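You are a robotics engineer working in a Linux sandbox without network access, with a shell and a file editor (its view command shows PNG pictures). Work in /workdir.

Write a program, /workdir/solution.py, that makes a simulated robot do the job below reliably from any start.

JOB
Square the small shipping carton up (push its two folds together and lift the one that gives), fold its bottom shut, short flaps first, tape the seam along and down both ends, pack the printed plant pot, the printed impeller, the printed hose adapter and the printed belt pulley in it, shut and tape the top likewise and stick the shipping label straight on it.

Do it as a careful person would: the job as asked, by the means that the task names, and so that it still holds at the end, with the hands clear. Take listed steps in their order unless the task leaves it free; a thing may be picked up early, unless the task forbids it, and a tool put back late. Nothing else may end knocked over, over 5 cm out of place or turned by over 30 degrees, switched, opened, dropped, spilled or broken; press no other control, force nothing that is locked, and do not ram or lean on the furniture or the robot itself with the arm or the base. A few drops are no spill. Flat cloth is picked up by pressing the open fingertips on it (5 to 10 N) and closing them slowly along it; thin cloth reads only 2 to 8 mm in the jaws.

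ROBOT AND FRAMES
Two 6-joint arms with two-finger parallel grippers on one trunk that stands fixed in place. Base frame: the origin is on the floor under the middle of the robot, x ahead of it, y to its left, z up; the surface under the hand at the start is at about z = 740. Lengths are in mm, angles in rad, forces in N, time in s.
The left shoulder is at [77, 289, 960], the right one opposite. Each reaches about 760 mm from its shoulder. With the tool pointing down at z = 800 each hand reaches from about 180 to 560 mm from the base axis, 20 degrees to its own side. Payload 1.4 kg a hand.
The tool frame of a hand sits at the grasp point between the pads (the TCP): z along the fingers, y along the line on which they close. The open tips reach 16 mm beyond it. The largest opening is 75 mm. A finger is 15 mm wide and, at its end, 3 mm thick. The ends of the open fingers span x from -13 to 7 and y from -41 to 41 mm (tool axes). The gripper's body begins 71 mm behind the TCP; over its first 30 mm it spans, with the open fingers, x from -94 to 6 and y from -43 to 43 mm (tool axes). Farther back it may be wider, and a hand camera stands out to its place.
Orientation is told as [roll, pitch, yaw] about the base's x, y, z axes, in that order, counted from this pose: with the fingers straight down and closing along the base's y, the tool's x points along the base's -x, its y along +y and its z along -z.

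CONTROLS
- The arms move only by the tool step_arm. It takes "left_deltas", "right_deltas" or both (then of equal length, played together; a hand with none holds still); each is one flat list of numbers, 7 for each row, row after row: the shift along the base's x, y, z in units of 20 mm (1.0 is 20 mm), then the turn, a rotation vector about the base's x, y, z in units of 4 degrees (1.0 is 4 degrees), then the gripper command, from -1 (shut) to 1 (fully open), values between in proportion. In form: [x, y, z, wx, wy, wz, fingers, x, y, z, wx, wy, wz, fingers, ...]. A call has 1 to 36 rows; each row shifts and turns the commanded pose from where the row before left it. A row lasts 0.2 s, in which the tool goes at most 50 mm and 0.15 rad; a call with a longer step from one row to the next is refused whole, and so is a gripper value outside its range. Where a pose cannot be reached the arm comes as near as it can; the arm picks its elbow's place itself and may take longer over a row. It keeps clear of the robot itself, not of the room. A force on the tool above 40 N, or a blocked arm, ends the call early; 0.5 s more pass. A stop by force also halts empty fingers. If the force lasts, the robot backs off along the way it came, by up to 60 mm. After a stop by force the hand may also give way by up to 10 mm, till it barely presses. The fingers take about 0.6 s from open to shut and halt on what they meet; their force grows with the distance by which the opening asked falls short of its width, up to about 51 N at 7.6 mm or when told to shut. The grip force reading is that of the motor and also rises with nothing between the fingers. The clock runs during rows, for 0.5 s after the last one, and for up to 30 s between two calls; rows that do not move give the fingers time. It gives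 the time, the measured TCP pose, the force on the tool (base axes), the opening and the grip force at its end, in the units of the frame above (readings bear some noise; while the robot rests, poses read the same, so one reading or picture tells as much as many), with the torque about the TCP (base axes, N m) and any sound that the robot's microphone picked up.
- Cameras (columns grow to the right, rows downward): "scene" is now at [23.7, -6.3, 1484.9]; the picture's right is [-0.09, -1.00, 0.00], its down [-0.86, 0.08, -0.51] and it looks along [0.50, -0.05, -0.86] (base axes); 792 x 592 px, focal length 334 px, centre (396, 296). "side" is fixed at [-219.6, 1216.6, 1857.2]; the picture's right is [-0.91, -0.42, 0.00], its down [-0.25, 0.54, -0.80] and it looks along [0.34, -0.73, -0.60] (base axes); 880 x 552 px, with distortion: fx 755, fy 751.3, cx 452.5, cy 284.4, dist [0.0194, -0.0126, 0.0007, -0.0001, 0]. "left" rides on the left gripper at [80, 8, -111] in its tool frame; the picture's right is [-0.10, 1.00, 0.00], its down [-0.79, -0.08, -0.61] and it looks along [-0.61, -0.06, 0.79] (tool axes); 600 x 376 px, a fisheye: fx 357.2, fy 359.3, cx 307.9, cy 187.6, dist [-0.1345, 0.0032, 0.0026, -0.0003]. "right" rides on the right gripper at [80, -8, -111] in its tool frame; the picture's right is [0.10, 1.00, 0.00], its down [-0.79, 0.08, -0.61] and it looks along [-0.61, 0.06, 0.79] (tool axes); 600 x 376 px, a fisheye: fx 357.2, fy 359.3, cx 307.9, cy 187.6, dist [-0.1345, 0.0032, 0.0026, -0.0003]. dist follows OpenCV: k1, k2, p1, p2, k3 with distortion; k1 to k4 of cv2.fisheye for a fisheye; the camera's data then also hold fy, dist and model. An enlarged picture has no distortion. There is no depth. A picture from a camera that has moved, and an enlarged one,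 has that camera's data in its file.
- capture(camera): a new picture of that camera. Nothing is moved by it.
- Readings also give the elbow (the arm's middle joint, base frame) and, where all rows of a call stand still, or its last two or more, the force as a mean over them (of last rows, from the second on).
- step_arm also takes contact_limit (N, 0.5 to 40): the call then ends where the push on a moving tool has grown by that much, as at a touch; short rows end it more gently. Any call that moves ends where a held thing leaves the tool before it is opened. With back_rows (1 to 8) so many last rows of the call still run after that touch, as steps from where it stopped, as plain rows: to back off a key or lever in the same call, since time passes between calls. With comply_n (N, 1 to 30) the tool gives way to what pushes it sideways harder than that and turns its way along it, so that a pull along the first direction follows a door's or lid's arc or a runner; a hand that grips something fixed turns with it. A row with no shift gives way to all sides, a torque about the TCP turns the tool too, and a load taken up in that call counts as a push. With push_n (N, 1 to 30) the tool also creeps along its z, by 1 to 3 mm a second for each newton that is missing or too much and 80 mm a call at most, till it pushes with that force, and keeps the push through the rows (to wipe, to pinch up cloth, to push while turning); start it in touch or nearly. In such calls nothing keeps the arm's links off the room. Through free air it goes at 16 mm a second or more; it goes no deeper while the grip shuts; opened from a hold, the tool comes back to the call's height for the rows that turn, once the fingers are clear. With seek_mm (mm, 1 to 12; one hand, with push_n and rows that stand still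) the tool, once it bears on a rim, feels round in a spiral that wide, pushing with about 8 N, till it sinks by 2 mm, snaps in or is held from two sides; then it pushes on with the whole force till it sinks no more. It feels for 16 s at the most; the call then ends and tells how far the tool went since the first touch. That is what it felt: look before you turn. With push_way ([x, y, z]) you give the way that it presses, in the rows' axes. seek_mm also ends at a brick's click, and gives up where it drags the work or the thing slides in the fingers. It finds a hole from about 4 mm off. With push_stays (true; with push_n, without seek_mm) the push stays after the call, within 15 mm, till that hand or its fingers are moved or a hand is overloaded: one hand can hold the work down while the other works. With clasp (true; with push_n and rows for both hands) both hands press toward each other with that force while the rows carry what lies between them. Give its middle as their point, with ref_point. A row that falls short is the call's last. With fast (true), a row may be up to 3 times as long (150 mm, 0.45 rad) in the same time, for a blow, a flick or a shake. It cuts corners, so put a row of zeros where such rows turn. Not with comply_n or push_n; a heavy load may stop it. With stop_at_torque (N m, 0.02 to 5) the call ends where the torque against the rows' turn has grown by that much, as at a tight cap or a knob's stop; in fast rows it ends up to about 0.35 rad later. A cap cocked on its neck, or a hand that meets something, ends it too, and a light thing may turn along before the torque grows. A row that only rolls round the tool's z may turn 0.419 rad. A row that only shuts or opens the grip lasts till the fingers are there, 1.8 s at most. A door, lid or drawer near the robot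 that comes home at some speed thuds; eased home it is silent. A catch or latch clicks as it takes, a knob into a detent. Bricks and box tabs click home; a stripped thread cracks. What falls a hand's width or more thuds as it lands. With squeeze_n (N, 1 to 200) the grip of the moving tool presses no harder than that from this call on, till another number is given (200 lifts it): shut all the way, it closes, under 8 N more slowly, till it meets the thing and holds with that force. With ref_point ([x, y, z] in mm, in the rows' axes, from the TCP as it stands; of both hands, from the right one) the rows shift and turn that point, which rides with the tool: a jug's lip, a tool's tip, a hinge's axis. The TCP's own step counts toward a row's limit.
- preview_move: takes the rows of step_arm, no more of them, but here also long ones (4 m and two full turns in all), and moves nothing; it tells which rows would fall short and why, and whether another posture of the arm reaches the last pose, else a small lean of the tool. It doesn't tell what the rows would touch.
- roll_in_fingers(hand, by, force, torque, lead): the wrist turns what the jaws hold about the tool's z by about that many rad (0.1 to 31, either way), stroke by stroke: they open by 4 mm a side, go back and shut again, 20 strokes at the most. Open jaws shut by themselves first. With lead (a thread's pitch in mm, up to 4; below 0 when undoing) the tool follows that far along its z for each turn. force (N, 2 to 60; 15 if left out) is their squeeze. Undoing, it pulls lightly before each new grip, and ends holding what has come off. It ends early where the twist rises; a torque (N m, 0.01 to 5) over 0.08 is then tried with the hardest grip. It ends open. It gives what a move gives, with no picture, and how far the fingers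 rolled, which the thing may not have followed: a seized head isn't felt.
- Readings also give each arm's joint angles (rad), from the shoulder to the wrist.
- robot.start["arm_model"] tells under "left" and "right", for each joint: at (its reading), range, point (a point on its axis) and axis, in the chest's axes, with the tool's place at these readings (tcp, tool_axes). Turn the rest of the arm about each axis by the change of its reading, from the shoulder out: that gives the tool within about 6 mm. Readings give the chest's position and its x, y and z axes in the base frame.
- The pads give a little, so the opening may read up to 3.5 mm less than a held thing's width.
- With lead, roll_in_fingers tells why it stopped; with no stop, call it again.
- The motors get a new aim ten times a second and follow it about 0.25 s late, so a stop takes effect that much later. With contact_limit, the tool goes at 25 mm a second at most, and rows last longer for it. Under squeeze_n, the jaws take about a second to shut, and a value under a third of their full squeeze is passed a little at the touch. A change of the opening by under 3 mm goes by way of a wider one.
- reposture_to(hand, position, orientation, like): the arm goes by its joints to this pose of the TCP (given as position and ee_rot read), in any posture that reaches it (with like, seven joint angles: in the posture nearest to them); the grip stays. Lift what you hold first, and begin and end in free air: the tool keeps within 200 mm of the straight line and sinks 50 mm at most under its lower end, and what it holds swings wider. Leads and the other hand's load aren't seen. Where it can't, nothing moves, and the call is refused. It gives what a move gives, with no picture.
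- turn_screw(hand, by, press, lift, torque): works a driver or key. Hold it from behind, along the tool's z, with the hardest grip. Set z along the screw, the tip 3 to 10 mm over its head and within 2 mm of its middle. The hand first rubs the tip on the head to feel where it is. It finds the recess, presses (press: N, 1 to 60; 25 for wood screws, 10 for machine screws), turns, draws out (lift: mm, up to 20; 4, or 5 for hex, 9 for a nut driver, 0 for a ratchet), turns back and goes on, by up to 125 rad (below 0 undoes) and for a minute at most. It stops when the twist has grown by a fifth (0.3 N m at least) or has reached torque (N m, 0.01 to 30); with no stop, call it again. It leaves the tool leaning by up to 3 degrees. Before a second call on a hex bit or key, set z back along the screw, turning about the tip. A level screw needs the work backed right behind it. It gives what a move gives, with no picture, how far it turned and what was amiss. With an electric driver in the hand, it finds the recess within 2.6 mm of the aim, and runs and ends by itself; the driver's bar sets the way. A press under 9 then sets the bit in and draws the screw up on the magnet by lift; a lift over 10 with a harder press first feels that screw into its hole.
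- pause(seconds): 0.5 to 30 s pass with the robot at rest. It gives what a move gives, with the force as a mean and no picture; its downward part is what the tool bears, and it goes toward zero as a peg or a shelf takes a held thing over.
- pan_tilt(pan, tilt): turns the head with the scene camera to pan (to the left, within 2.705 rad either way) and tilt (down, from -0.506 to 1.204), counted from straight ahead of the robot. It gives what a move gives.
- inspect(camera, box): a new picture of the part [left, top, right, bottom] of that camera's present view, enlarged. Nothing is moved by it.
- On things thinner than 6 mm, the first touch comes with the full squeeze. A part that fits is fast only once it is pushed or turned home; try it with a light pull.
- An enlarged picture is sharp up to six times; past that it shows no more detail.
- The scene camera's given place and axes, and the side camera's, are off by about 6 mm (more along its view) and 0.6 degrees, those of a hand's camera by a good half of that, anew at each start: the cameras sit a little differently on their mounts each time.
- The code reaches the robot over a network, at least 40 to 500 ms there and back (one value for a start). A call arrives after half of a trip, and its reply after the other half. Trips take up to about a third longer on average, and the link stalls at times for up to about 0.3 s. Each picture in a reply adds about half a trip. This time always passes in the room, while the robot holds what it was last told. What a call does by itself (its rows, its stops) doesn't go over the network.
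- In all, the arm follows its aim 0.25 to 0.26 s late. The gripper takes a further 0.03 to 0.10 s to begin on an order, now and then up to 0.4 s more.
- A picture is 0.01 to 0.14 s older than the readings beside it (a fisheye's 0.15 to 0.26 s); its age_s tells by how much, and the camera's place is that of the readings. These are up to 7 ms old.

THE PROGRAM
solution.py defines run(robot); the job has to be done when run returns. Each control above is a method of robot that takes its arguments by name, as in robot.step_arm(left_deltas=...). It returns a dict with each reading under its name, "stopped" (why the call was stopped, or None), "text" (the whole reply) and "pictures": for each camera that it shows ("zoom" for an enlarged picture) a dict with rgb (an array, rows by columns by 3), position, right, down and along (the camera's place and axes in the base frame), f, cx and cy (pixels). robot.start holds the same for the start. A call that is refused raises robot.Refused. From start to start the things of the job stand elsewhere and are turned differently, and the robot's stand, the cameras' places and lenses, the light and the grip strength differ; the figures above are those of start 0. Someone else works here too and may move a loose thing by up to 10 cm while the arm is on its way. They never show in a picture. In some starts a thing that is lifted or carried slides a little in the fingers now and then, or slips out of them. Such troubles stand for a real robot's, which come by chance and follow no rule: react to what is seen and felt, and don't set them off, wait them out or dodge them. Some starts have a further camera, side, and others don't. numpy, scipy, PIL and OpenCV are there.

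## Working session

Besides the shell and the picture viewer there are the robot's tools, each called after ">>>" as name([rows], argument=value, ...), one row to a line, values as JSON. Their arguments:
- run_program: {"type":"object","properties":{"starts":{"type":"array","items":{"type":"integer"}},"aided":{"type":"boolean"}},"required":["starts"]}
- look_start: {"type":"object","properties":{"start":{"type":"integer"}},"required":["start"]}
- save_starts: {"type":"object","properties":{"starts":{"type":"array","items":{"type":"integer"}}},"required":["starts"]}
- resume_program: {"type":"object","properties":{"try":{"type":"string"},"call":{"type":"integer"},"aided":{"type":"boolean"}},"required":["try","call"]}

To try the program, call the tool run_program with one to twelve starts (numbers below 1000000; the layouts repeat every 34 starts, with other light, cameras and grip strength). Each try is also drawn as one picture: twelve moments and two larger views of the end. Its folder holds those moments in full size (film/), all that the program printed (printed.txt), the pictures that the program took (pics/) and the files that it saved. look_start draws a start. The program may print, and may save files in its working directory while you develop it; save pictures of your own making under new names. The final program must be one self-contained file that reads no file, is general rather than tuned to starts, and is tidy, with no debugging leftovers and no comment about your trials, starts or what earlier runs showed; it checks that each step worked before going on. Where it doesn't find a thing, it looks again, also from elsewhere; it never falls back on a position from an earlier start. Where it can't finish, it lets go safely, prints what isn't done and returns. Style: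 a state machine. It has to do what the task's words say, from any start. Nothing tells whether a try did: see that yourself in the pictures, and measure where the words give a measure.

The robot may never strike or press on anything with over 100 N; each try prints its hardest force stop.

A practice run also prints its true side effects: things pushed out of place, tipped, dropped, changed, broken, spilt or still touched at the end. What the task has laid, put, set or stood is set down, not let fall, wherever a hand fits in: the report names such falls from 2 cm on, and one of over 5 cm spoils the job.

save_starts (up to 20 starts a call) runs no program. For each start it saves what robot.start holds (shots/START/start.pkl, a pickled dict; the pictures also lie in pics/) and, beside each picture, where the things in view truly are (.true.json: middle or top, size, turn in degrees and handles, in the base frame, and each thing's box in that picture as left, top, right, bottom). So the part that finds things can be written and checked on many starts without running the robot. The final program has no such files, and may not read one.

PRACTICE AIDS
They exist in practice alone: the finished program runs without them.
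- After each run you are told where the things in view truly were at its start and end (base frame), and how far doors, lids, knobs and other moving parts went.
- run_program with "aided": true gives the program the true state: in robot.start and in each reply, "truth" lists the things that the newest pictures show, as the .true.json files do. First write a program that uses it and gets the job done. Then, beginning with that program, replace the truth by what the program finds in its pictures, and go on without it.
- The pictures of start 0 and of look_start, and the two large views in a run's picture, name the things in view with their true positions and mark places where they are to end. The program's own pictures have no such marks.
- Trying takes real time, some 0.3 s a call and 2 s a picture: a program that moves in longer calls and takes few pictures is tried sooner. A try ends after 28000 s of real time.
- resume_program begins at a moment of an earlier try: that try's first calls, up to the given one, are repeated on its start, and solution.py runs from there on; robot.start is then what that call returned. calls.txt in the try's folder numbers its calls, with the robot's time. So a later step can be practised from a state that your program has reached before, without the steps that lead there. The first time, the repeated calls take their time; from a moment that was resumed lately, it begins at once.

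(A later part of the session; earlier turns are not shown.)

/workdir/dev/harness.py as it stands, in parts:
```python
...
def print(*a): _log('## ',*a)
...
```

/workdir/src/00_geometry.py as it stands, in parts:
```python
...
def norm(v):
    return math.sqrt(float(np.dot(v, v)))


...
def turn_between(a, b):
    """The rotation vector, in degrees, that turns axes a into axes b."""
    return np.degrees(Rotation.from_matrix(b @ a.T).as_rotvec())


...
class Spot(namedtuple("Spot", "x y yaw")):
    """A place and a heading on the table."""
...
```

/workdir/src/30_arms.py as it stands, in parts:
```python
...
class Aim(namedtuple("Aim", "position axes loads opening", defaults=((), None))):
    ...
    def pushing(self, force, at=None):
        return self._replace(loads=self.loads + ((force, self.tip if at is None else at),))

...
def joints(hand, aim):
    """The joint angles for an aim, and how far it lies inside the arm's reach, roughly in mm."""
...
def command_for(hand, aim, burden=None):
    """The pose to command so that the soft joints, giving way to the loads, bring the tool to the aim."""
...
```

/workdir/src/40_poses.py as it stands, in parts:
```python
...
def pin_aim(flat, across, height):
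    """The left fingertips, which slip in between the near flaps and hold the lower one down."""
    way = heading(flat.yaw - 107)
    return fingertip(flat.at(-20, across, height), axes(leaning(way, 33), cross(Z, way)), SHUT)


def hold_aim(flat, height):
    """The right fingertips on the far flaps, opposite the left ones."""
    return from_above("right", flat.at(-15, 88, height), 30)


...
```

```bash
cd /workdir; cat src/30_arms.py
```

```text
# ---------------------------------------------------------------- the arms

LOWEST = vec(-2.583, -1.536, .035, -1.536, .035, -2.059)
HIGHEST = vec(3.019, 2.059, 3.054, 1.536, 3.107, 2.059)
STIFFNESS = vec(80, 80, 80, 10, 10, 10)                     # N m per rad
MOST_LEAD = 110.0                                           # an arm whose command leads by much more counts as blocked
UPPER_ARM, FOREARM, FOREARM_BEND = 264.0, math.hypot(245, 60), math.atan2(60, 245)
DOWN = np.diag([-1.0, 1.0, -1.0])
REST = np.radians([0, -30, 100, 35, 90, 0])
TIP = 16.0
SHUT, WIDE = 0.0, 75.0


class Aim(namedtuple("Aim", "position axes loads opening", defaults=((), None))):
    """Where the tool is to be, the (force, point) pairs that it is to exert there, and how far its fingers open."""

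    @property
    def tip(self):
        return self.position + TIP * self.axes[:, 2]

    def shifted(self, shift):
        return Aim(self.position + shift, self.axes, tuple((force, at + shift) for force, at in self.loads), self.opening)

    def back(self, distance):
        return self.free().shifted(-distance * self.axes[:, 2])

    def free(self):
        return self._replace(loads=())

    def pushing(self, force, at=None):
        return self._replace(loads=self.loads + ((force, self.tip if at is None else at),))

    def opened(self, opening):
        return self._replace(opening=opening)


def fingertip(point, tool, opening=None):
    return Aim(point - TIP * tool[:, 2], tool, (), opening)


# What a hand carries, in the tool's frame: spheres round it, its weight and where that acts.
Burden = namedtuple("Burden", "spheres weight centre")


def joints(hand, aim):
    """The joint angles for an aim, and how far it lies inside the arm's reach, roughly in mm."""
    side, x, z = SIDE[hand], aim.axes[:, 0], aim.axes[:, 2]
    wrist = aim.position - 166.3 * z - 44 * x - (60, 300 * side, 960)
    swing = math.atan2(wrist[1], wrist[0])
    out = vec(math.cos(swing), math.sin(swing), 0)
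    yaw = math.asin(max(-1.0, min(1.0, z[1] * out[0] - z[0] * out[1])))
    pitch = (math.atan2(-z[2], z @ out) + math.pi / 2) % (2 * math.pi) - math.pi / 2
    ahead, up = wrist @ out - 20 - 74 * math.cos(pitch), wrist[2] + 74 * math.sin(pitch)
    span = math.hypot(ahead, up)
    bend = math.acos(max(-1.0, min(1.0, (span ** 2 - UPPER_ARM ** 2 - FOREARM ** 2) / (2 * UPPER_ARM * FOREARM))))
    shoulder = math.atan2(ahead, up) - math.atan2(FOREARM * math.sin(bend), UPPER_ARM + FOREARM * math.cos(bend))
    elbow = bend + FOREARM_BEND
    under = -math.sin(pitch) * out - math.cos(pitch) * Z
    roll = math.atan2(x @ cross(z, under), x @ under)
    q = vec(-side * swing, shoulder, elbow, pitch - shoulder - elbow + math.pi / 2, math.pi / 2 + side * yaw, -side * roll)
    return q, min(200 * min((q - LOWEST).min(), (HIGHEST - q).min()), UPPER_ARM + FOREARM - span)


def links(hand, q):
    """The tool's pose at joint angles, with a point on each joint's axis, those axes, and the forearm's start."""
    side = SIDE[hand]
    out = vec(math.cos(q[0]), -side * math.sin(q[0]), 0)
    left = vec(-out[1], out[0], 0)
    fore, pitch = q[1] + q[2] - math.pi / 2, q[1] + q[2] + q[3] - math.pi / 2
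    base = vec(60, 300 * side, 960)
    shoulder = base + 20 * out
    elbow = shoulder + UPPER_ARM * (math.sin(q[1]) * out + math.cos(q[1]) * Z)
    forward, over = math.cos(fore) * out - math.sin(fore) * Z, math.sin(fore) * out + math.cos(fore) * Z
    knuckle = elbow + 245 * forward + 60 * over
    straight, up = math.cos(pitch) * out - math.sin(pitch) * Z, math.sin(pitch) * out + math.cos(pitch) * Z
    wrist = knuckle + 74 * straight
    yaw, roll = side * (q[4] - math.pi / 2), -side * q[5]
    z = math.cos(yaw) * straight + math.sin(yaw) * left
    y = math.cos(yaw) * left - math.sin(yaw) * straight
    x, y = math.sin(roll) * y - math.cos(roll) * up, math.cos(roll) * y + math.sin(roll) * up
    tool = Aim(wrist + 166.3 * z + 44 * x, np.column_stack([x, y, z]))
    points, turns = vec(base, shoulder, elbow, knuckle, wrist, wrist), vec(-side * Z, left, left, left, side * up, -side * z)
    return tool, points, turns, elbow + 50 * forward + 60 * over


def hand_spheres(opening):
    fingers = [(x, side * (opening / 2 + y), z, r) for side in (1, -1) for x, y, z, r in
               ((-3, 0, 8, 8), (-12, 2, -12, 13), (-8, 8, -45, 15), (-40, 11, -42, 15), (-72, 12, -58, 17))]
    return np.vstack([beads((-44, 0, -166), (-44, 0, -105), 32, 3), beads((10, 0, -110), (62, 0, -112), 10, 4), [(80, 0, -113, 22)],
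                      [(x, y, -86, 23) for x in (-75, -44, -12) for y in (-24, 24)], fingers])


def arm_spheres(hand, q, opening=SHUT, burden=None):
    """Spheres round an arm, from the shoulder out, its hand and what that carries."""
    tool, (_, shoulder, elbow, knuckle, wrist, _), turns, forearm = links(hand, q)
    share = np.arange(6)[:, None] / 5
    centres = np.vstack([shoulder + share[1:] * (elbow - shoulder), forearm + share * (knuckle - forearm),
                         (knuckle + wrist) / 2, wrist, wrist + 50 * SIDE[hand] * turns[4]])
    held = HAND_SPHERES[round(opening / 5)]
    held = held.copy() if burden is None else np.vstack([held, burden.spheres])
    held[:, :3] = tool.position + held[:, :3] @ tool.axes.T
    return np.vstack([np.column_stack([centres, ARM_RADII]), held])


ARM_RADII = vec([36, 36, 36, 40, 42] + [38] * 6 + [40, 33, 34])
HAND_SPHERES = [hand_spheres(opening) for opening in range(0, 80, 5)]


def command_for(hand, aim, burden=None):
    """The pose to command so that the soft joints, giving way to the loads, bring the tool to the aim."""
    loads = aim.loads + (((burden.weight * Z, aim.position + aim.axes @ burden.centre),) if burden else ())
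    if not loads:
        return aim
    q = joints(hand, aim)[0]
    nominal, points, turns, _ = links(hand, q)
    give = sum((np.cross(at - points, force) * turns).sum(1) for force, at in loads) / 1000 / STIFFNESS
    lead = norm(links(hand, q + give)[0].position - nominal.position)
    bent = links(hand, q + give * MOST_LEAD / max(lead, MOST_LEAD))[0]
    return Aim(aim.position + bent.position - nominal.position, bent.axes)


def find_route(start, goal, room, wanted=28):
    """Joint angles that lead from start to goal, by two growing trees; room(q) is the clearance there."""
    ends = [(q, room(q) - 3) for q in (start, goal)]

    def is_free(a, b):
        count = math.ceil(np.abs(b - a).max() / .045) + 1
        for share in sorted(np.linspace(0, 1, count), key=lambda s: abs(s - .5)):
            q = a + share * (b - a)
            if room(q) < min(wanted, *(spare + 60 * np.abs(q - end).max() for end, spare in ends)):
                return False
        return True

    if is_free(start, goal):
        return [goal]
    random = np.random.default_rng(1)
    trees = [[[start]], [[goal]]]
    for attempt in range(1500):
        grown, other = trees[attempt % 2], trees[1 - attempt % 2]
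        target = start + random.random() * (goal - start) + random.normal(size=6) * .6 * min(1.5, .4 + attempt / 100) - vec(0, .3, 0, 0, 0, 0)
        target = np.clip(target, LOWEST + vec(1.2, .4, .5, .1, .3, .05), HIGHEST - vec(1.6, .3, .4, .1, .3, .05))
        branch = min(grown, key=lambda path: norm(path[-1] - target))
        target = branch[-1] + (target - branch[-1]) * min(1, .7 / norm(target - branch[-1]))
        if not is_free(branch[-1], target):
            continue
        grown.append(branch + [target])
        meeting = min(other, key=lambda path: norm(path[-1] - target))
        if is_free(target, meeting[-1]):
            path = (grown[-1] + meeting[::-1])[::1 if attempt % 2 == 0 else -1]
            short = [start]
            while len(path) > 1:
                path = path[next(i for i in range(len(path) - 1, 0, -1) if i == 1 or is_free(path[0], path[i])):]
                short.append(path[0])
            return short[1:]
    return None


class Arms:
    """Moves the two arms and keeps track of what they were last told."""

    def __init__(self, robot):
        self.robot = robot
        self.reading = robot.start
        self.burden = dict.fromkeys(HANDS)
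        self.opening = {hand: self.width(hand) for hand in HANDS}
        self.aim = {hand: self.pose(hand) for hand in HANDS}
        self.command = dict(self.aim)
        self.sounds = []

    def pose(self, hand):
        return Aim(vec(self.reading[hand + "_position"]), Rotation.from_euler("xyz", self.reading[hand + "_ee_rot"]).as_matrix() @ DOWN)

    def width(self, hand):
        return float(self.reading[hand + "_gripper_width"])

    def spheres(self, hand):
        return arm_spheres(hand, joints(hand, self.pose(hand))[0], max(0, min(WIDE, self.width(hand))), self.burden[hand])

    def note(self, reply):
        self.reading = reply
        self.sounds += [line for line in reply["text"].splitlines() if line.startswith("heard")]

    def pause(self, seconds):
        self.note(self.robot.pause(seconds=seconds))

    def move(self, speed=25, turn=7, squeeze=None, **ways):
        """Plays aims (one or a list for each hand) together, at so many mm and degrees a row at the most."""
        ways = {hand: way if isinstance(way, list) else [way] for hand, way in ways.items()}
        rows = {hand: [] for hand in ways}
        for aims in zip(*ways.values()):
            deltas = {}
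            for hand, aim in zip(ways, aims):
                before, after = self.command[hand], command_for(hand, aim, self.burden[hand])
                deltas[hand] = (after.position - before.position, turn_between(before.axes, after.axes))
                self.aim[hand], self.command[hand] = aim, after
                self.opening[hand] = self.opening[hand] if aim.opening is None else aim.opening
            count = max(1, *(math.ceil(max(norm(shift) / speed, norm(angle) / turn)) for shift, angle in deltas.values()))
            for hand, (shift, angle) in deltas.items():
                rows[hand] += [[*shift / count / 20, *angle / count / 4, self.opening[hand] / WIDE * 2 - 1]] * count
        options = {"squeeze_n": squeeze} if squeeze else {}
        for first in range(0, len(next(iter(rows.values()))), 36):
            try:
                self.note(self.robot.step_arm(**{hand + "_deltas": [float(v) for row in rows[hand][first:first + 36] for v in row]
                                                 for hand in ways}, **options))
                fault = self.reading["stopped"] or ("out of reach" in self.reading["text"] and "a pose was out of reach")
            except self.robot.Refused as refusal:
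                fault = str(refusal)
            if fault:
                for hand in ways:
                    self.aim[hand] = self.command[hand] = self.pose(hand)
                raise Trouble(f"the move ended early: {fault}")

    def fingers(self, hand, opening, squeeze=200):
        """Opens or shuts the fingers and gives their width."""
        self.move(squeeze=squeeze, **{hand: self.aim[hand].opened(opening)})
        return self.width(hand)

    def beyond(self, hand, aim, point=None):
        """How far a point that rides with the tool, by default its tip, is from where the aim puts it."""
        point, pose = aim.tip if point is None else point, self.pose(hand)
        return pose.position + pose.axes @ aim.axes.T @ (point - aim.position) - point

    def touch(self, most=30, **feelers):
        """Feels along a way from an aim, for each hand (aim, way[, point]), till the tool bears on something.

        The command leads by 10 mm, and a tool that does not follow it is in touch. Gives how far along the way that is.
        """
        depths = dict.fromkeys(feelers, 0.0)
        for _ in range(8):
            self.move(6, **{hand: aim.free().shifted((depths[hand] + 10) * way) for hand, (aim, way, *_) in feelers.items()})
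            found = {hand: self.beyond(hand, aim, *point) @ way for hand, (aim, way, *point) in feelers.items()}
            if all(abs(found[hand] - depths[hand]) < 2.5 for hand in feelers):
                return found
            if max(found.values()) > most:
                break
            depths = found
        raise Trouble("nothing was felt where it should be")

    def settle(self, hand):
        """Takes out what the tool, in free air, has come to rest off its aim."""
        aim = self.aim[hand]
        error = aim.position - self.pose(hand).position
        if norm(error) > 2:
            self.move(**{hand: aim.shifted(.8 * error)})

    def resync(self, hand):
        """Tells the arm its aim afresh and in full, since a stop leaves it open what it was last told."""
        aim = self.aim[hand]
        with suppress(self.robot.Refused):
            self.note(self.robot.reposture_to(hand=hand, position=aim.position.tolist(), like=list(self.reading[hand + "_joint angles"]),
                                              orientation=Rotation.from_matrix(aim.axes @ DOWN).as_euler("xyz").tolist()))
            self.command[hand] = aim

    def travel(self, obstacles, speed=36, **goals):
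        """Brings hands to their aims through free air, round the obstacles and each other."""
        here = {hand: joints(hand, self.pose(hand))[0] for hand in HANDS}
        ways = {}
        for hand, goal in goals.items():
            q, spare = joints(hand, goal)
            if spare < 0:
                raise Trouble(f"the {hand} hand cannot reach {goal.position.round()}")
            other = OTHER[hand]
            beside = arm_spheres(other, here[other], self.opening[other], self.burden[other])

            def room(angles):
                spheres = arm_spheres(hand, angles, WIDE if goal.opening else self.opening[hand], self.burden[hand])
                wrist = spheres[12]
                return min(clearance(spheres, obstacles + TRUNK), separation(spheres, beside) - 20,
                           math.hypot(wrist[0] - 60, wrist[1] - 300 * SIDE[hand]) - 70 if wrist[0] > 0 else -1)

            route = find_route(np.clip(here[hand], LOWEST, HIGHEST), q, room)
            if route is None:
                raise Trouble(f"no way found for the {hand} arm")
            ways[hand], here[hand] = self.spread(hand, [here[hand]] + route, speed), q
        if len(ways) == 2:
            count = max(map(len, ways.values()))
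            both = {hand: way + way[-1:] * (count - len(way)) for hand, way in ways.items()}
            shapes = [[arm_spheres(hand, q, WIDE, self.burden[hand]) for q in both[hand]] for hand in HANDS]
            turns = [both] if min(map(separation, *shapes)) > 50 else [{hand: way} for hand, way in ways.items()]
        else:
            turns = [ways]
        for together in turns:
            self.move(48, 8.4, **{hand: [links(hand, q)[0].opened(goals[hand].opening) for q in way[:-1]] + [goals[hand]]
                                  for hand, way in together.items()})

    @staticmethod
    def spread(hand, route, speed):
        """One set of joint angles a row along a route, slower at its corners and ends."""
        rows = []
        for a, b in zip(route, route[1:]):
            poses = [links(hand, q)[0] for q in np.linspace(a, b, 9)]
            count = 8 * max(max(norm(p.position - o.position) / speed, norm(turn_between(o.axes, p.axes)) / (speed / 4.7))
                            for o, p in zip(poses, poses[1:]))
            pace = np.r_[.5, np.ones(max(0, math.ceil(count - 1))), .5]
            rows += [a + share * (b - a) for share in np.cumsum(pace) / pace.sum()]
        return rows


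def rest_aim(hand):
    return links(hand, REST)[0]
```

```bash
cd /workdir; ./lg 077 start3 "== square" | grep -v "tou |\|reach_rou" | sed 's/ [bflr][btw]=.*//' | head -50
```

```text
=== /workdir/runs/077_start3
== square call 61
#62 101s square:390 tra |l 379,-19,788 e1,1,3 F-1,0,2 w0.0
#63 106s square:390 tra |r 574,-13,787 e1,-3,2 F-2,-1,1 w0.0
   > fit_carton #64 479,4,92 [] q0.94 | C 484,3,742 y-89.0 t0 in 440,3,818
   ! stopped in row 17 (right hand): the arm was blocked (hand on something outside); the commanded pose is now the measured one
#68 115s pin:377 pin |l 337,-20,743 e0,0,0 F1,1,0 w0.0 |r 584,-6,765 e0,0,0 F-1,-1,1 w0.0
##  square: the move ended early: stopped in row 17 (right hand): the arm was blocked (hand on something outside); the commanded pose is now the measured one
== recover call 68
#70 119s draw_back:116 dra |l 331,-18,794 e-1,1,-3 F3,-3,-4 w0.0
#71 121s draw_back:116 dra |r 563,-17,797 e-10,-6,-17 F0,0,-2 w0.0
#72 126s let_go:102 tra |l 394,299,1218 e0,-1,-2 F0,-1,-2 w0.0
   > resync left 0,-1,-2 -> 0,0,-1 time_s: 126.9 left_position: [378.9, 299.8, 1222.8] left_ee_
#74 131s let_go:102 tra |r 387,-301,1214 e-7,-1,-6 F1,1,2 w0.0
   > resync right -7,-1,-6 -> -1,-1,-1 time_s: 132.3 left_position: [378.9, 300.0, 1222.8] left_ee_
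== align call 75
   > find_flat #76 487,3,91 | 486,3,742 y-89.0 t0
== square call 76
#77 137s square:390 tra |l 382,-19,789 e2,1,4 F2,-2,1 w0.0
#78 141s square:390 tra |r 577,-11,788 e2,-1,3 F5,2,0 w0.0
   > fit_carton #79 481,3,92 [] q0.94 | C 486,3,742 y-89.0 t0 in 441,3,818
   ! stopped in row 17 (right hand): the arm was blocked (hand on something outside); the commanded pose is now the measured one
#83 150s pin:377 pin |l 341,-21,742 e0,0,0 F0,0,0 w0.0 |r 586,-6,765 e0,0,0 F-1,0,0 w0.0
##  square: the move ended early: stopped in row 17 (right hand): the arm was blocked (hand on something outside); the commanded pose is now the measured one
== recover call 83
#85 154s draw_back:116 dra |l 335,-20,792 e-1,0,-3 F0,1,-5 w0.0
#86 156s draw_back:116 dra |r 568,-17,800 e-9,-5,-15 F-1,1,-2 w0.0
#87 161s let_go:102 tra |l 395,301,1217 e1,1,-3 F0,1,-3 w0.0
   > resync left 1,1,-3 -> 0,1,0 time_s: 162.1 left_position: [378.5, 300.5, 1223.7] left_ee_
#89 166s let_go:102 tra |r 387,-304,1213 e-7,-4,-7 F3,-3,6 w0.0
   > resync right -7,-4,-7 -> -2,0,1 time_s: 167.6 left_position: [378.4, 300.2, 1223.9] left_ee_
== align call 90
   > find_flat #91 489,2,91 | 487,3,742 y-89.0 t0
== square call 91
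#92 172s square:390 tra |l 381,-20,786 e0,1,1 F0,1,2 w0.0
#93 177s square:390 tra |r 574,-10,789 e-3,1,4 F-5,-4,2 w0.0
   > fit_carton #94 482,3,93 [] q0.94 | C 487,3,742 y-89.0 t0 in 443,2,819
   ! stopped in row 17 (right hand): the arm was blocked (hand on something outside); the commanded pose is now the measured one
#98 186s pin:377 pin |l 342,-22,742 e0,0,0 F0,1,-1 w0.0 |r 587,-5,767 e0,0,0 F0,0,-1 w0.0
##  square: the move ended early: stopped in row 17 (right hand): the arm was blocked (hand on something outside); the commanded pose is now the measured one
== recover call 98
#100 189s draw_back:116 dra |l 335,-19,791 e-2,1,-4 F3,-3,-4 w0.0
#101 191s draw_back:116 dra |r 564,-19,797 e-11,-8,-17 F-3,0,-4 w0.0
#102 196s let_go:102 tra |l 395,299,1219 e1,-1,-1 F1,-3,-2 w0.0
   > resync left 1,-1,-1 -> 0,0,-1 time_s: 197.4 left_position: [378.9, 300.0, 1223.5] left_ee_
#104 201s let_go:102 tra |r 387,-305,1210 e-7,-5,-10 F-1,2,-2 w0.0
   > resync right -7,-5,-10 -> -1,-1,-1 time_s: 202.8 left_position: [378.9, 300.1, 1223.7] left_ee_
== align call 105
   > find_flat #106 492,0,92 | 490,2,742 y-89.0 t0
== square call 106
```

```bash
cd /workdir; sed -n 64,70p runs/077_start3/calls.txt | cut -c1-600; cat dev/harness.py | head -120
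```

```text
64 106.8 s inspect
65 109.1 s step_arm
66 110.2 s step_arm
67 111.0 s step_arm
68 115.7 s step_arm
69 117.8 s pause
70 119.6 s step_arm


# ---- development harness
import pickle as _pk, sys as _sys, glob as _glob, traceback as _tb, os as _os, json as _json
np.set_printoptions(precision=1,suppress=True,linewidth=170)
def _log(*a):
    with open('log.txt','a') as f: f.write(' '.join(map(str,a))+'\n')
_I=lambda v:','.join('%d'%round(float(x)) for x in v)
class _Rec:
    def __init__(s,robot): s._r=robot; s.Refused=robot.Refused; s.start=robot.start; s.n=0; s.truth={}; s.fresh={}
    def __getattr__(s,name):
        def f(**kw):
            s.n+=1; rep=getattr(s._r,name)(**kw)
            if rep.get('pictures'): s.fresh={t['name']:t for t in rep.get('truth',[])}; s.truth.update(s.fresh)
            for l in rep['text'].split('\n'):
                if l.startswith('heard') or 'out of reach' in l or 'stopped in' in l: _log('   !',l[:180])
            return rep
        return f
def _caller():
    f=_sys._getframe(2)
    while f and not isinstance(f.f_locals.get('self'),Job) or f.f_code.co_name in ('travel','rest','feel','press'): f=f.f_back
    return '%s:%d'%(f.f_code.co_name[:10],f.f_lineno-_L0)
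_L0=Job.run.__code__.co_firstlineno-int(_JOBLINE)
_move=Arms.move
def _lmove(s,*a,**k):
    try: _move(s,*a,**k)
    finally:
        o='#%d %ds %s %s'%(s.robot.n,s.reading['time_s'],_caller(),_sys._getframe(1).f_code.co_name[:3])
        for h in HANDS:
            if h in k:
                pt=s.aim[h].loads[0][1] if s.burden[h] and s.burden[h].weight>2 and s.aim[h].loads else None
                o+=' |%s %s e%s F%s w%.1f'%(h[0],_I(s.pose(h).tip),_I(s.beyond(h,s.aim[h],pt)),_I(s.reading[h+'_wrist_force']),s.width(h))
        _log(o)
Arms.move=_lmove
def _tc(R):
    T=R.fresh; N='small shipping carton'; o=''
    if N in T: o='C %s y%s t%s '%(_I(T[N]['centre']),T[N].get('yaw'),T[N].get('tilt'))
    if N+' inside' in T: o+='in %s '%_I(T[N+' inside']['top'])
    return o+' '.join('%s=%d'%(''.join(w[0] for w in n[22:].replace(' flap','').split()),t['now']) for n,t in sorted(T.items()) if n.startswith(N) and 'now' in t)
def _wrap(name,show):
    g=globals()[name]
    def f(*a,**k):
        r=g(*a,**k); _log('   >',name,'#%d'%_R.n,show(r,a)); return r
    globals()[name]=f
_T=lambda n:(lambda t:t and _I(t['centre'])+' y%s t%s'%(t.get('yaw'),t.get('tilt')))(_R.fresh.get(n))
_wrap('fit_carton',lambda r,a:'%s %s q%.2f | %s'%(_I(r[0]),r[1],r[2],_tc(_R)))
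_wrap('find_flat',lambda r,a:'%s | %s'%(r and _I(r),_T('small shipping carton')))
_wrap('find_gun',lambda r,a:'%s | %s'%(r and _I(r),_T(next((k for k in _R.fresh if 'gun' in k),''))))
_wrap('find_label',lambda r,a:'%s | %s'%(r and _I(r),_T('shipping label')))
_wrap('refine_gun',lambda r,a:'%s from %s | %s'%(r and _I(r),_I(a[1]),_T(next((k for k in _R.fresh if 'gun' in k),''))))
_wrap('refine_part',lambda r,a:'%s %s from %s | %s'%(a[1].name,r and _I(r),_I(a[2]),_T('printed '+a[1].name)))
_cv=Job.carton_view
def _lcv(s,*a):
    v=_cv(s,*a)
    if _sys._getframe(1).f_code.co_name not in ('look_at_carton','check_carton','stand_up','turn_over','look_at_lying_carton'): _log('   > view #%d'%_R.n,_tc(_R))
    return v
Job.carton_view=_lcv
class _Pk(_pk.Pickler):
    def persistent_id(s,o):
        if o is _R: return 'robot'
        if isinstance(o,Part): return 'part:'+o.name
        if isinstance(o,type) and globals().get(o.__name__) is o and o is not Rotation: return 'class:'+o.__name__
class _Un(_pk.Unpickler):
    def persistent_load(s,k): return _R if k=='robot' else globals()[k[6:]] if k[0]=='c' else next(p for p in PARTS if p.name==k[5:])
def _key(r): return [round(float(x),1) for x in [r['time_s'],*r['left_position'],*r['right_position']]]
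def run(robot):
    global _R
    _R=_Rec(robot); job=None
    try:
        if robot.start['time_s']>1:
            best=min(((abs(vec(_json.load(open(f)))-_key(robot.start))@vec(.2,1,1,1,1,1,1),-_os.path.getmtime(f),f) for f in _glob.glob('/workdir/runs/*/snap_*.json')))
            f=best[2][:-4]+'pkl'; job,_R.n=_Un(open(f,'rb')).load(); _log('resumed',f,round(best[0],1),job.state); job.arms.reading=robot.start
            globals()["job"]=job; exec(_PATCH,globals())
        else: job=Job(_R)
        step=Job.step
        def lstep(s):
            _log('== %s call %d'%(s.state,_R.n)); name='snap_%03d_%s'%(_R.n,s.state)
            s.arms.reading={k:v for k,v in s.arms.reading.items() if k!='pictures'}
            if s.eyes.camera: s.eyes.camera.rgb=None
            _Pk(open(name+'.pkl','wb')).dump((s,_R.n)); _json.dump(_key(s.arms.reading),open(name+'.json','w'))
            if s.state==_STOP: raise SystemExit
            step(s)
            if s.state=='make_room' and name.endswith('survey'):
                p,sc=s.plan,s.scene; _log('plan',*map(_I,(p.squaring,p.square_on,p.taping,p.parking)),'bench',_I(sc.bench),'board',sc.board and _I(sc.board),'mount',s.eyes.mount)
                _pk.dump({**{k:getattr(sc,k) and tuple(getattr(sc,k)) for k in ('bench','board','feeder','gun','carton')},'parts':{p.name:tuple(v) for p,v in sc.parts.items()}},open('scene.pkl','wb'))
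        Job.step=lstep; job.run(); _log('== end',job.state)
    except SystemExit: _log('== stopped')
    except Exception: _log('== EXC',_tb.format_exc()[-700:])
_wrap('refine_grip',lambda r,a:'%s'%(r and turn_between(a[2].axes,r.axes)))
_wrap('refine_label',lambda r,a:'%s from %s | %s %s'%(r and np.array(r),np.array(a[2]),_T('shipping label'),_tc(_R)))
_sd=Job.set_down
def _lsd(s,*a):
    r=_sd(s,*a); s.eyes.robot.capture(camera='scene'); _log('   > parts',[(n[8:12],_I(t['centre']),t.get('tilt')) for n,t in _R.fresh.items() if n.startswith('printed')],_tc(_R)[:50]); return r
Job.set_down=_lsd
def _stepwise(job,every=2,cam='side'):
    move=Arms.move
    def m(*a,**k):
        L=[v for v in k.values() if isinstance(v,list)]
        n=len(L[0]) if L else 1
        if _sys._getframe(1).f_code.co_name in ('travel','touch'): return move(*a,**k)
        for i in range(0,n,every):
            move(*a,**{h:(v[i:i+every] if isinstance(v,list) else v) for h,v in k.items()})
            p=_R.capture(camera=cam)['pictures'][cam]; _log('   > step #%d'%_R.n,_tc(_R))
    Arms.move=m
_wrap('find_posture',lambda r,a:r[1])
def print(*a): _log('## ',*a)
_rs=Arms.resync
def _lrs(s,h):
    e=s.beyond(h,s.aim[h]); _rs(s,h); _log('   > resync',h,_I(e),'->',_I(s.beyond(h,s.aim[h])),s.reading['text'][:60].replace('\n',' '))
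Arms.resync=_lrs
```

```bash
cd /workdir; ./lg 077 start9 "== square" | grep -v "tou |\|reach_rou\|resync" | cut -c1-260 | head -60
```

```text
=== /workdir/runs/077_start9
== square call 67
#68 110s square:390 tra |l 335,-95,786 e0,0,1 F-2,6,1 w0.0
#69 114s square:390 tra |r 532,-94,787 e0,-2,2 F-5,-3,2 w0.0
   > fit_carton #70 437,-76,91 [] q0.97 | C 442,-77,742 y-91.0 t0 in 398,-76,818 bb=0 bt=0 bw=178 fb=0 ft=0 lb=0 lt=0 lw=2
#73 121s pin:377 pin |l 295,-99,754 e-1,-4,3 F-2,3,2 w0.0 |r 531,-92,759 e0,0,-6 F0,0,12 w0.0
#74 123s pin:379 pin |l 325,-96,750 e-2,-1,2 F-1,3,1 w0.0
#75 126s pin:381 pin |l 324,-95,747 e0,0,-1 F-2,-1,10 w0.0
#76 130s square:393 squ |l 324,-95,746 e-1,1,-2 F-1,-1,15 w0.0 |r 408,-357,782 e-3,1,2 F-2,2,1 w0.0
#79 134s square:395 squ |r 410,-355,740 e-1,-2,-2 F-5,1,0 w0.0
#83 150s raise_fold:411 rai |l 324,-95,746 e-1,0,-2 F-2,1,14 w0.0 |r 405,-81,849 e-8,0,8 F0,-5,7 w0.0
#85 163s raise_fold:413 rai |l 324,-95,746 e-1,1,-2 F-2,0,14 w0.0 |r 409,-268,895 e-3,2,-3 F0,1,0 w0.0
#86 165s raise_fold:414 rai |l 298,-95,779 e-2,-1,-3 F2,-4,-2 w0.0 |r 411,-294,899 e-1,1,1 F-3,1,0 w0.0
#87 171s raise_fold:415 tra |l 393,301,1217 e-1,1,-3 F-1,-3,-8 w0.0 |r 394,-300,1219 e0,0,-1 F1,0,0 w0.0
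== stand_up call 87
   > fit_carton #88 421,-71,90 [] q0.92 | C 445,-76,742 y-91.0 t0 in 400,-75,819 bb=0 bt=0 bw=88 rb=0 rt=0 rw=91
   > find_posture #88 lying
   > fit_carton #89 430,-80,180 [30.1] q0.95 | C 445,-76,742 y-91.0 t0 in 400,-75,819 bb=0 bt=0 bw=88 rb=0 rt=0 rw=91
   > fit_carton #89 446,-75,89 [91.3] q0.99 | C 445,-76,742 y-91.0 t0 in 400,-75,819 bb=0 bt=0 bw=88 rb=0 rt=0 rw=91
   > fit_carton #89 446,-74,90 [91.] q0.99 | C 445,-76,742 y-91.0 t0 in 400,-75,819 bb=0 bt=0 bw=88 rb=0 rt=0 rw=91
#90 176s clasp:446 tra |l 448,63,865 e1,1,1 F1,0,2 w62.0 |r 445,-212,865 e1,0,1 F0,0,1 w62.0
   > fit_carton #91 445,-75,90 [] q0.99 | C 445,-76,742 y-91.0 t0 in 400,-75,819 bb=0 bt=0 bw=88 lb=0 lt=0 lw=91 rb=0 rt=0 rw=91
#92 178s clasp:453 cla |l 446,61,839 e-1,1,0 F-3,3,6 w62.0 |r 443,-210,840 e-1,0,1 F-1,-2,5 w62.0
#95 187s carry_cart:470 car |l 417,63,897 e-5,-11,10 F-10,0,2 w62.0 |r 382,-146,900 e4,8,13 F-3,-1,2 w62.0
#96 188s carry_cart:471 car |l 420,62,875 e-2,-11,12 F0,0,1 w62.0 |r 380,-146,874 e2,8,11 F-1,-1,2 w62.0
#97 190s carry_cart:473 car |l 418,100,874 e-4,-2,-3 F-1,0,-2 w62.0 |r 377,-180,877 e-1,2,0 F-4,2,1 w62.0
#98 196s carry_cart:474 tra |l 391,298,1218 e-3,-2,-2 F2,2,6 w62.0 |r 395,-299,1220 e1,1,0 F1,0,1 w62.0
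== stand_up call 98
   > fit_carton #99 432,-42,88 [] q0.83 | C 329,-40,866 y-67.0 t90 in 399,-10,911 bb=0 bw=114 fb=0 lb=1 lw=65 rb=0 rw=65
   > find_posture #99 open
   > fit_carton #100 404,-43,114 [64.] q0.98 | C 329,-40,866 y-67.0 t90 in 399,-10,911 bb=0 bw=114 fb=0 lb=1 lw=65 rb=0 rw=65
   > fit_carton #100 405,-42,114 [63.9] q0.98 | C 329,-40,866 y-67.0 t90 in 399,-10,911 bb=0 bw=114 fb=0 lb=1 lw=65 rb=0 rw=65
##  stand_up: the left hand cannot reach [367. 105. 881.]
== recover call 100
#102 200s let_go:102 tra |l 391,300,1218 e-2,0,-2 F-2,-1,-6 w62.0
#104 201s let_go:102 tra |r 394,-300,1219 e0,0,-1 F2,0,3 w62.0
== stand_up call 105
   > fit_carton #106 431,-43,88 [] q0.83 | C 329,-40,866 y-67.0 t90 in 399,-10,911 bb=0 bw=114 fb=0 lb=1 lw=65 rb=0 rw=65
   > find_posture #106 open
   > fit_carton #107 405,-43,114 [64.] q0.98 | C 329,-40,866 y-67.0 t90 in 399,-10,911 bb=0 bw=114 fb=0 lb=1 lw=65 rb=0 rw=65
   > fit_carton #107 404,-42,114 [63.8] q0.98 | C 329,-40,866 y-67.0 t90 in 399,-10,911 bb=0 bw=114 fb=0 lb=1 lw=65 rb=0 rw=65
##  stand_up: the left hand cannot reach [366. 105. 881.]
== recover call 107
#109 206s let_go:102 tra |l 393,300,1219 e-1,0,-1 F0,0,0 w62.0
#111 208s let_go:102 tra |r 394,-299,1219 e0,1,-1 F0,0,0 w62.0
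== stand_up call 112
   > fit_carton #113 431,-42,88 [] q0.83 | C 329,-40,866 y-67.0 t90 in 399,-10,911 bb=0 bw=114 fb=0 lb=1 lw=65 rb=0 rw=65
   > find_posture #113 open
   > fit_carton #114 405,-42,114 [63.8] q0.98 | C 329,-40,866 y-67.0 t90 in 399,-10,911 bb=0 bw=114 fb=0 lb=1 lw=65 rb=0 rw=65
   > fit_carton #114 405,-42,114 [63.8] q0.98 | C 329,-40,866 y-67.0 t90 in 399,-10,911 bb=0 bw=114 fb=0 lb=1 lw=65 rb=0 rw=65
##  stand_up: the left hand cannot reach [367. 104. 881.]
== recover call 114
#116 212s let_go:102 tra |l 393,300,1219 e-1,0,-1 F0,0,1 w62.0
#118 214s let_go:102 tra |r 394,-299,1219 e0,1,-1 F0,0,1 w62.0
== stand_up call 119
   > fit_carton #120 432,-42,88 [] q0.83 | C 329,-40,866 y-67.0 t90 in 399,-10,911 bb=0 bw=114 fb=0 lb=1 lw=65 rb=0 rw=65
   > find_posture #120 open
   > fit_carton #121 405,-42,114 [63.8] q0.98 | C 329,-40,866 y-67.0 t90 in 399,-10,911 bb=0 bw=114 fb=0 lb=1 lw=65 rb=0 rw=65
   > fit_carton #121 404,-42,115 [63.7] q0.98 | C 329,-40,866 y-67.0 t90 in 399,-10,911 bb=0 bw=114 fb=0 lb=1 lw=65 rb=0 rw=65
##  stand_up: the left hand cannot reach [367. 104. 881.]
```

```bash
cd /workdir; ./lg 077 start13 "== square" | grep -v "tou |\|reach_rou\|resync" | cut -c1-260 | head -90
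```

```text
=== /workdir/runs/077_start13
== square call 82
#83 157s square:390 tra |l 348,-85,787 e0,1,2 F0,0,2 w0.0
#84 162s square:390 tra |r 545,-84,786 e0,-2,1 F-2,0,1 w0.0
   > fit_carton #85 449,-65,91 [] q0.93 | C 453,-65,742 y-91.0 t0 in 408,-64,818 bb=0 bt=0 bw=178 fb=0 ft=0 lb=0 lt=0 lw=2
#88 170s pin:377 pin |l 308,-88,762 e0,-2,4 F0,0,1 w0.0 |r 544,-82,751 e-1,0,-3 F1,1,14 w0.0
#89 173s pin:379 pin |l 318,-84,758 e-22,2,3 F-9,6,7 w0.0
#90 176s pin:381 pin |l 314,-85,755 e-4,1,-1 F-4,0,10 w0.0
#91 181s square:393 squ |l 312,-86,753 e-6,0,-2 F-4,0,15 w0.0 |r 427,-348,781 e2,1,1 F-5,3,0 w0.0
#94 186s square:395 squ |r 427,-346,739 e2,-2,-2 F3,-2,0 w0.0
#99 204s raise_fold:411 rai |l 313,-84,747 e-5,2,-8 F-3,0,12 w0.0 |r 417,-63,835 e-10,5,-4 F0,-1,0 w0.0
#101 218s raise_fold:413 rai |l 312,-84,746 e-6,2,-9 F-3,-3,12 w0.0 |r 424,-254,894 e-1,3,-4 F3,1,0 w0.0
#102 221s raise_fold:414 rai |l 314,-81,780 e1,0,-2 F3,-10,-3 w0.0 |r 425,-280,896 e0,2,-2 F-1,1,-1 w0.0
#103 227s raise_fold:415 tra |l 395,300,1222 e1,0,2 F1,-1,2 w0.0 |r 394,-300,1218 e0,0,-2 F1,-1,0 w0.0
== stand_up call 103
   > fit_carton #104 374,-92,122 [] q0.67 | C 464,-42,742 y-89.0 t0 in 419,-43,819 
   > find_posture #104 backwards
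   > fit_carton #105 465,-46,91 [-19.9] q0.96 | C 464,-42,742 y-89.0 t0 in 419,-43,819 
   > fit_carton #105 465,-47,91 [-20.9] q0.96 | C 464,-42,742 y-89.0 t0 in 419,-43,819 
   > fit_carton #105 473,-113,184 [121.6] q0.75 | C 464,-42,742 y-89.0 t0 in 419,-43,819 
== align call 105
   > find_flat #106 466,-43,91 | 464,-42,742 y-89.0 t0
#107 234s slide:336 tra |l 464,27,786 e0,0,1 F-3,2,1 w0.0 |r 470,-233,785 e0,0,0 F-3,-1,0 w0.0
   > fit_carton #108 465,-43,91 [] q0.96 | C 464,-42,742 y-89.0 t0 in 419,-43,819 bb=0 bt=0 bw=178 fb=0 ft=0 lb=0 lt=0 lw=2
#111 241s slide:344 sli |l 452,-7,762 e-2,3,1 F0,2,6 w0.0 |r 460,-265,752 e6,5,0 F8,3,3 w0.0
#112 243s slide:346 sli |l 452,-5,782 e-2,5,-8 F0,1,0 w0.0 |r 452,-267,784 e-2,3,-6 F-2,0,-3 w0.0
#113 248s slide:347 tra |l 394,301,1220 e0,1,0 F-1,-2,-2 w0.0 |r 394,-299,1216 e0,1,-3 F1,1,0 w0.0
== align call 113
   > find_flat #114 455,-71,91 | 453,-71,742 y-90.0 t0
== square call 114
#115 253s square:390 tra |l 347,-94,786 e0,-1,1 F3,-8,-2 w0.0
#116 258s square:390 tra |r 543,-87,785 e1,-2,0 F-3,-1,2 w0.0
   > fit_carton #117 449,-71,92 [] q0.94 | C 453,-71,742 y-90.0 t0 in 409,-72,818 bb=0 bt=0 bw=178 fb=0 ft=0 lb=0 lt=0 lw=2
#120 266s pin:377 pin |l 308,-95,760 e1,-1,2 F1,-3,-1 w0.0 |r 543,-85,750 e0,0,-4 F1,0,15 w0.0
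#121 268s pin:379 pin |l 319,-92,753 e-19,1,-2 F-7,4,4 w0.0
#122 272s pin:381 pin |l 315,-93,750 e-4,1,-4 F-3,0,10 w0.0
#123 276s square:393 squ |l 314,-94,748 e-6,0,-6 F-3,-1,14 w0.0 |r 428,-353,778 e-2,1,-2 F-8,4,2 w0.0
#126 282s square:395 squ |r 431,-352,739 e2,-3,-2 F3,-3,0 w0.0
#130 298s raise_fold:411 rai |l 315,-93,749 e-4,0,-6 F-4,1,13 w0.0 |r 419,-80,844 e-6,-5,5 F0,-6,6 w0.0
#132 312s raise_fold:413 rai |l 315,-93,748 e-5,1,-6 F-3,-2,14 w0.0 |r 427,-260,894 e-1,4,-4 F7,-2,1 w0.0
#133 315s raise_fold:414 rai |l 312,-92,778 e1,-1,-4 F2,0,-1 w0.0 |r 428,-287,897 e0,3,-2 F0,0,0 w0.0
#134 321s raise_fold:415 tra |l 396,299,1219 e2,-1,-1 F0,0,4 w0.0 |r 394,-301,1216 e0,-1,-4 F0,-1,0 w0.0
== stand_up call 134
   > fit_carton #135 436,-66,92 [] q0.90 | C 458,-70,742 y-89.0 t0 in 414,-71,819 bb=0 bt=0 bw=88 rb=0 rw=91
   > find_posture #135 lying
   > fit_carton #136 445,-68,181 [76.9] q0.87 | C 458,-70,742 y-89.0 t0 in 414,-71,819 bb=0 bt=0 bw=88 rb=0 rw=91
   > fit_carton #136 460,-69,91 [91.4] q0.97 | C 458,-70,742 y-89.0 t0 in 414,-71,819 bb=0 bt=0 bw=88 rb=0 rw=91
   > fit_carton #136 460,-66,91 [90.] q0.97 | C 458,-70,742 y-89.0 t0 in 414,-71,819 bb=0 bt=0 bw=88 rb=0 rw=91
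#137 327s clasp:446 tra |l 461,70,865 e3,3,1 F-4,1,3 w61.9 |r 463,-207,863 e1,0,-1 F1,-1,1 w61.9
   > fit_carton #138 460,-69,91 [] q0.97 | C 458,-70,742 y-89.0 t0 in 414,-71,819 bb=0 bt=0 bw=88 lb=0 lt=0 lw=91 rb=0 rt=0 rw=91
#139 329s clasp:453 cla |l 457,67,837 e0,2,-2 F0,2,2 w61.9 |r 463,-206,839 e1,-1,0 F-1,-2,2 w61.9
#142 339s carry_cart:470 car |l 451,107,890 e-3,-7,3 F-7,0,0 w61.9 |r 410,-108,888 e0,5,1 F-4,-1,0 w61.9
#143 341s carry_cart:471 car |l 455,105,877 e1,-9,14 F-2,2,3 w61.9 |r 410,-107,871 e0,6,8 F-1,-2,3 w61.9
#144 343s carry_cart:473 car |l 454,142,876 e0,0,-1 F-6,-2,-2 w61.9 |r 409,-140,872 e-1,1,-5 F0,1,-1 w61.9
#145 349s carry_cart:474 tra |l 393,300,1217 e-1,0,-3 F1,1,0 w61.9 |r 396,-297,1215 e3,3,-5 F-3,-1,-7 w61.9
== stand_up call 145
   > fit_carton #146 450,-9,77 [] q0.88 | C 351,13,866 y-110.0 t90 in 423,-12,911 bb=0 fb=0 lb=0 lw=98 rb=0 rw=98
   > find_posture #146 open
   > fit_carton #147 427,-2,69 [99.6] q0.96 | C 351,13,866 y-110.0 t90 in 423,-12,911 bb=0 fb=0 lb=0 lw=98 rb=0 rw=98
   > fit_carton #147 427,-1,69 [99.6] q0.96 | C 351,13,866 y-110.0 t90 in 423,-12,911 bb=0 fb=0 lb=0 lw=98 rb=0 rw=98
##  stand_up: the left hand cannot reach [504. 129. 881.]
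== recover call 147
#149 354s let_go:102 tra |l 393,301,1217 e-1,1,-3 F-1,0,-2 w61.9
#151 357s let_go:102 tra |r 396,-299,1216 e3,1,-4 F-1,0,-1 w61.9
== stand_up call 152
   > fit_carton #153 451,-9,77 [] q0.89 | C 351,13,866 y-110.0 t90 in 423,-12,911 bb=0 fb=0 lb=0 lw=98 rb=0 rw=98
   > find_posture #153 open
   > fit_carton #154 427,-1,69 [99.6] q0.96 | C 351,13,866 y-110.0 t90 in 423,-12,911 bb=0 fb=0 lb=0 lw=98 rb=0 rw=98
   > fit_carton #154 426,-2,69 [98.9] q0.96 | C 351,13,866 y-110.0 t90 in 423,-12,911 bb=0 fb=0 lb=0 lw=98 rb=0 rw=98
##  stand_up: the left hand cannot reach [504. 129. 881.]
== recover call 154
#156 363s let_go:102 tra |l 394,300,1220 e0,0,0 F-1,1,-1 w61.9
#158 365s let_go:102 tra |r 395,-299,1220 e1,1,0 F1,2,0 w61.9
== stand_up call 159
   > fit_carton #160 451,-8,78 [] q0.88 | C 351,13,866 y-110.0 t90 in 423,-12,911 bb=0 fb=0 lb=0 lw=98 rb=0 rw=98
   > find_posture #160 open
   > fit_carton #161 427,-1,69 [99.6] q0.96 | C 351,13,866 y-110.0 t90 in 423,-12,911 bb=0 fb=0 lb=0 lw=98 rb=0 rw=98
   > fit_carton #161 427,-1,69 [99.6] q0.96 | C 351,13,866 y-110.0 t90 in 423,-12,911 bb=0 fb=0 lb=0 lw=98 rb=0 rw=98
##  stand_up: the left hand cannot reach [504. 129. 881.]
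== recover call 161
#163 372s let_go:102 tra |l 394,300,1220 e0,0,0 F0,1,-1 w61.9
#165 374s let_go:102 tra |r 395,-299,1220 e1,1,0 F0,1,0 w61.9
== stand_up call 166
#168 379s let_go:102 tra |l 394,300,1220 e0,0,0 F-1,1,-1 w61.9
#170 381s let_go:102 tra |r 394,-300,1220 e1,0,0 F-1,2,-3 w61.9
#173 386s let_go:102 tra |l 394,300,1220 e0,0,0 F-1,0,-1 w61.9
#175 389s let_go:102 tra |r 394,-299,1220 e1,1,0 F-1,0,0 w61.9
   > find_gun #177 492,-520,-120 | None
   > find_gun #178 492,-521,-120 | None
   > refine_gun #181 493,-519,-115 from 492,-521,-120 | 493,-520,769 y-119.0 t0
```

```bash
cd /workdir; cat dev/lib.py; cat dev/t2.py; cat > /tmp/a.py <<'E'
exec(open('/workdir/dev/lib.py').read())
for x,y in ((479,4),(437,-76),(449,-65)):
    flat=Spot(x,y,91)
    for f in (15,12,10,8):
        a=hold_aim(flat,10).pushing(-f*Z); c=command_for('right',a)
        print(x,y,f,a.position.round(),norm(c.position-a.position).round(),norm(turn_between(a.axes,c.axes)).round(),joints('right',c)[1].round())
    a=pin_aim(flat,-117,5).pushing(3*flat.across-15*Z); c=command_for('left',a)
    print('pin',norm(c.position-a.position).round(),norm(turn_between(a.axes,c.axes)).round())
E
python3 /tmp/a.py; cat src/00_geometry.py | sed -n 60,155p
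```

```text
import sys,glob,json,time,os,pickle
exec(compile(''.join(open(f).read() for f in sorted(glob.glob('/workdir/src/*.py'))),'src','exec'))
np.set_printoptions(precision=1,suppress=True,linewidth=170,legacy='1.25') if np.__version__>='2' else np.set_printoptions(precision=1,suppress=True,linewidth=170)
def load(f):
    f=f[:-4] if f.endswith('.png') else f
    p={k:(np.array(v) if isinstance(v,list) else v) for k,v in json.load(open(f+'.json')).items()}
    p['rgb']=cv2.imread(f+'.png')[...,::-1]; return p
def draw(v,bodies,im=None):
    im=np.clip(v.rgb[...,::-1]*1.3,0,255).astype(np.uint8).copy() if im is None else im
    for b in bodies: cv2.polylines(im,[cv2.convexHull((v.pixels(b)*16).astype(np.int32))],True,(255,255,0),1,cv2.LINE_AA,4)
    return im
def _tr(tag):
    _R.capture(camera='scene'); T=_R.fresh; N='small shipping carton'
    _log('   > T',tag,'t%.0f'%job.arms.reading['time_s'],_I(T[N]['centre']),T[N].get('yaw'),T[N].get('tilt'),[t['now'] for n,t in sorted(T.items()) if n.startswith(N) and 'now' in t and ('right wall' in n or 'left wall' in n)][:1],
         [_I(job.arms.beyond(h,job.arms.aim[h])) for h in HANDS])
def clasp_aim(hand, carton, quarter, share, lift=0, gap=0, force=0):
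    inward, turn = -SIDE[hand] * carton.along, rot(carton.along, 90 * share)
    slant, tilt = 52, 54 - 80 * share
    tool = axes(cos(slant) * leaning(carton.across, tilt) + sin(slant) * inward, inward)
    height = quarter.beyond * sin(90 * share) + quarter.below * cos(90 * share) + lift
    point = carton.at(SIDE[hand] * (END + gap), 0, height) + turn @ (quarter.axle[0] * carton.across + quarter.axle[1] * Z)
    return fingertip(point, tool, 62).pushing(force * inward)
def _test(s):
    skew=s.look_at_lying_carton(); c=s.scene.carton
    q=Quarter(FLANK, None, TUBE, (0, 6), 62)
    h=s.clasp(q,[lying_shape(skew)]); _tr('touch')
    def turning(hand, stage): return h(hand, c.towards(s.plan.square_on, min(1, 1.6 * stage[0])), *stage, 0, 5)
    for st in [(0,0),(0,18)]+[(sh,20) for sh in steps(0,1,.17)]+[(1,-5)]:
        s.arms.move(9,4,**together(turning,[st])); _tr('%.2f %d'%st)
    s.unclasp(h,1); _tr('free')
    raise SystemExit
Job.stand_up=_test
def heading(angle):
    return vec(cos(angle), sin(angle), 0)


def azimuth(v):
    return math.degrees(math.atan2(v[1], v[0]))


def rot(axis, angle):
    x, y, z = unit(axis)
    k = vec([0, -z, y], [z, 0, -x], [-y, x, 0])
    return np.eye(3) + sin(angle) * k + (1 - cos(angle)) * k @ k


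def turn_between(a, b):
    """The rotation vector, in degrees, that turns axes a into axes b."""
    return np.degrees(Rotation.from_matrix(b @ a.T).as_rotvec())


def axes(z, x):
    """Right-handed axes with the given z, and x as near to the given one as can be."""
    z = unit(z)
    x = unit(x - z * (x @ z))
    return np.column_stack([x, cross(z, x), z])


def leaning(way, tilt):
    """The direction that is tilted from straight down towards a level way."""
    return sin(tilt) * way - cos(tilt) * Z


def steps(start, end, most):
    """Evenly spaced values after start, up to end, at most so far apart."""
    return np.linspace(start, end, max(1, math.ceil(abs(end - start) / most)) + 1)[1:]


def corners(low, high):
    return vec([(x, y, z) for x in (low[0], high[0]) for y in (low[1], high[1]) for z in (low[2], high[2])])


def ring(x, y, z, radius, count=20):
    angles = np.linspace(0, 2 * math.pi, count, endpoint=False)
    return np.column_stack([x + radius * np.cos(angles), y + radius * np.sin(angles), np.full(count, z)])


def drum(x, y, radius, bottom, top):
    return np.vstack([ring(x, y, bottom, radius), ring(x, y, top, radius)])


def beads(a, b, radius, count):
    """A row of spheres (x, y, z, radius) from a to b."""
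    return np.column_stack([np.linspace(a, b, count), np.full(count, radius)])


class Spot(namedtuple("Spot", "x y yaw")):
    """A place and a heading on the table."""

    @property
    def origin(self):
        return vec(self.x, self.y, TABLE)

    @property
    def axes(self):
        c, s = cos(self.yaw), sin(self.yaw)
        return vec([c, -s, 0], [s, c, 0], [0, 0, 1])

    @property
    def along(self):
        return heading(self.yaw)

    @property
    def across(self):
        """Square to the right of the heading: away from the robot, for a carton whose seam runs to the left."""
        return heading(self.yaw - 90)

    def at(self, along=0, across=0, height=0):
        return self.origin + along * self.along + across * self.across + height * Z

    def put(self, points):
        """Points (or spheres) of a thing's own frame, x along the heading and z up from the table, in the base frame."""
        placed = np.array(points, float)
        placed[..., :3] = self.origin + placed[..., :3] @ self.axes.T
        return placed

    def towards(self, other, share):
        return Spot(self.x + share * (other.x - self.x), self.y + share * (other.y - self.y),
                    self.yaw + share * wrap(other.yaw - self.yaw))

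    def turned(self, angle, about):
        return Spot(*(about + rot(Z, angle) @ (self.origin - about))[:2], self.yaw + angle)

    def off(self, other):
        """The distance and the angle to another spot."""
        return math.hypot(other.x - self.x, other.y - self.y), abs(wrap(other.yaw - self.yaw))

Traceback (most recent call last):
  File "/tmp/a.py", line 6, in <module>
    print(x,y,f,a.position.round(),norm(c.position-a.position).round(),norm(turn_between(a.axes,c.axes)).round(),joints('right',c)[1].round())
                                   ^^^^^^^^^^^^^^^^^^^^^^^^^^^^^^^^^
AttributeError: 'float' object has no attribute 'round'
```

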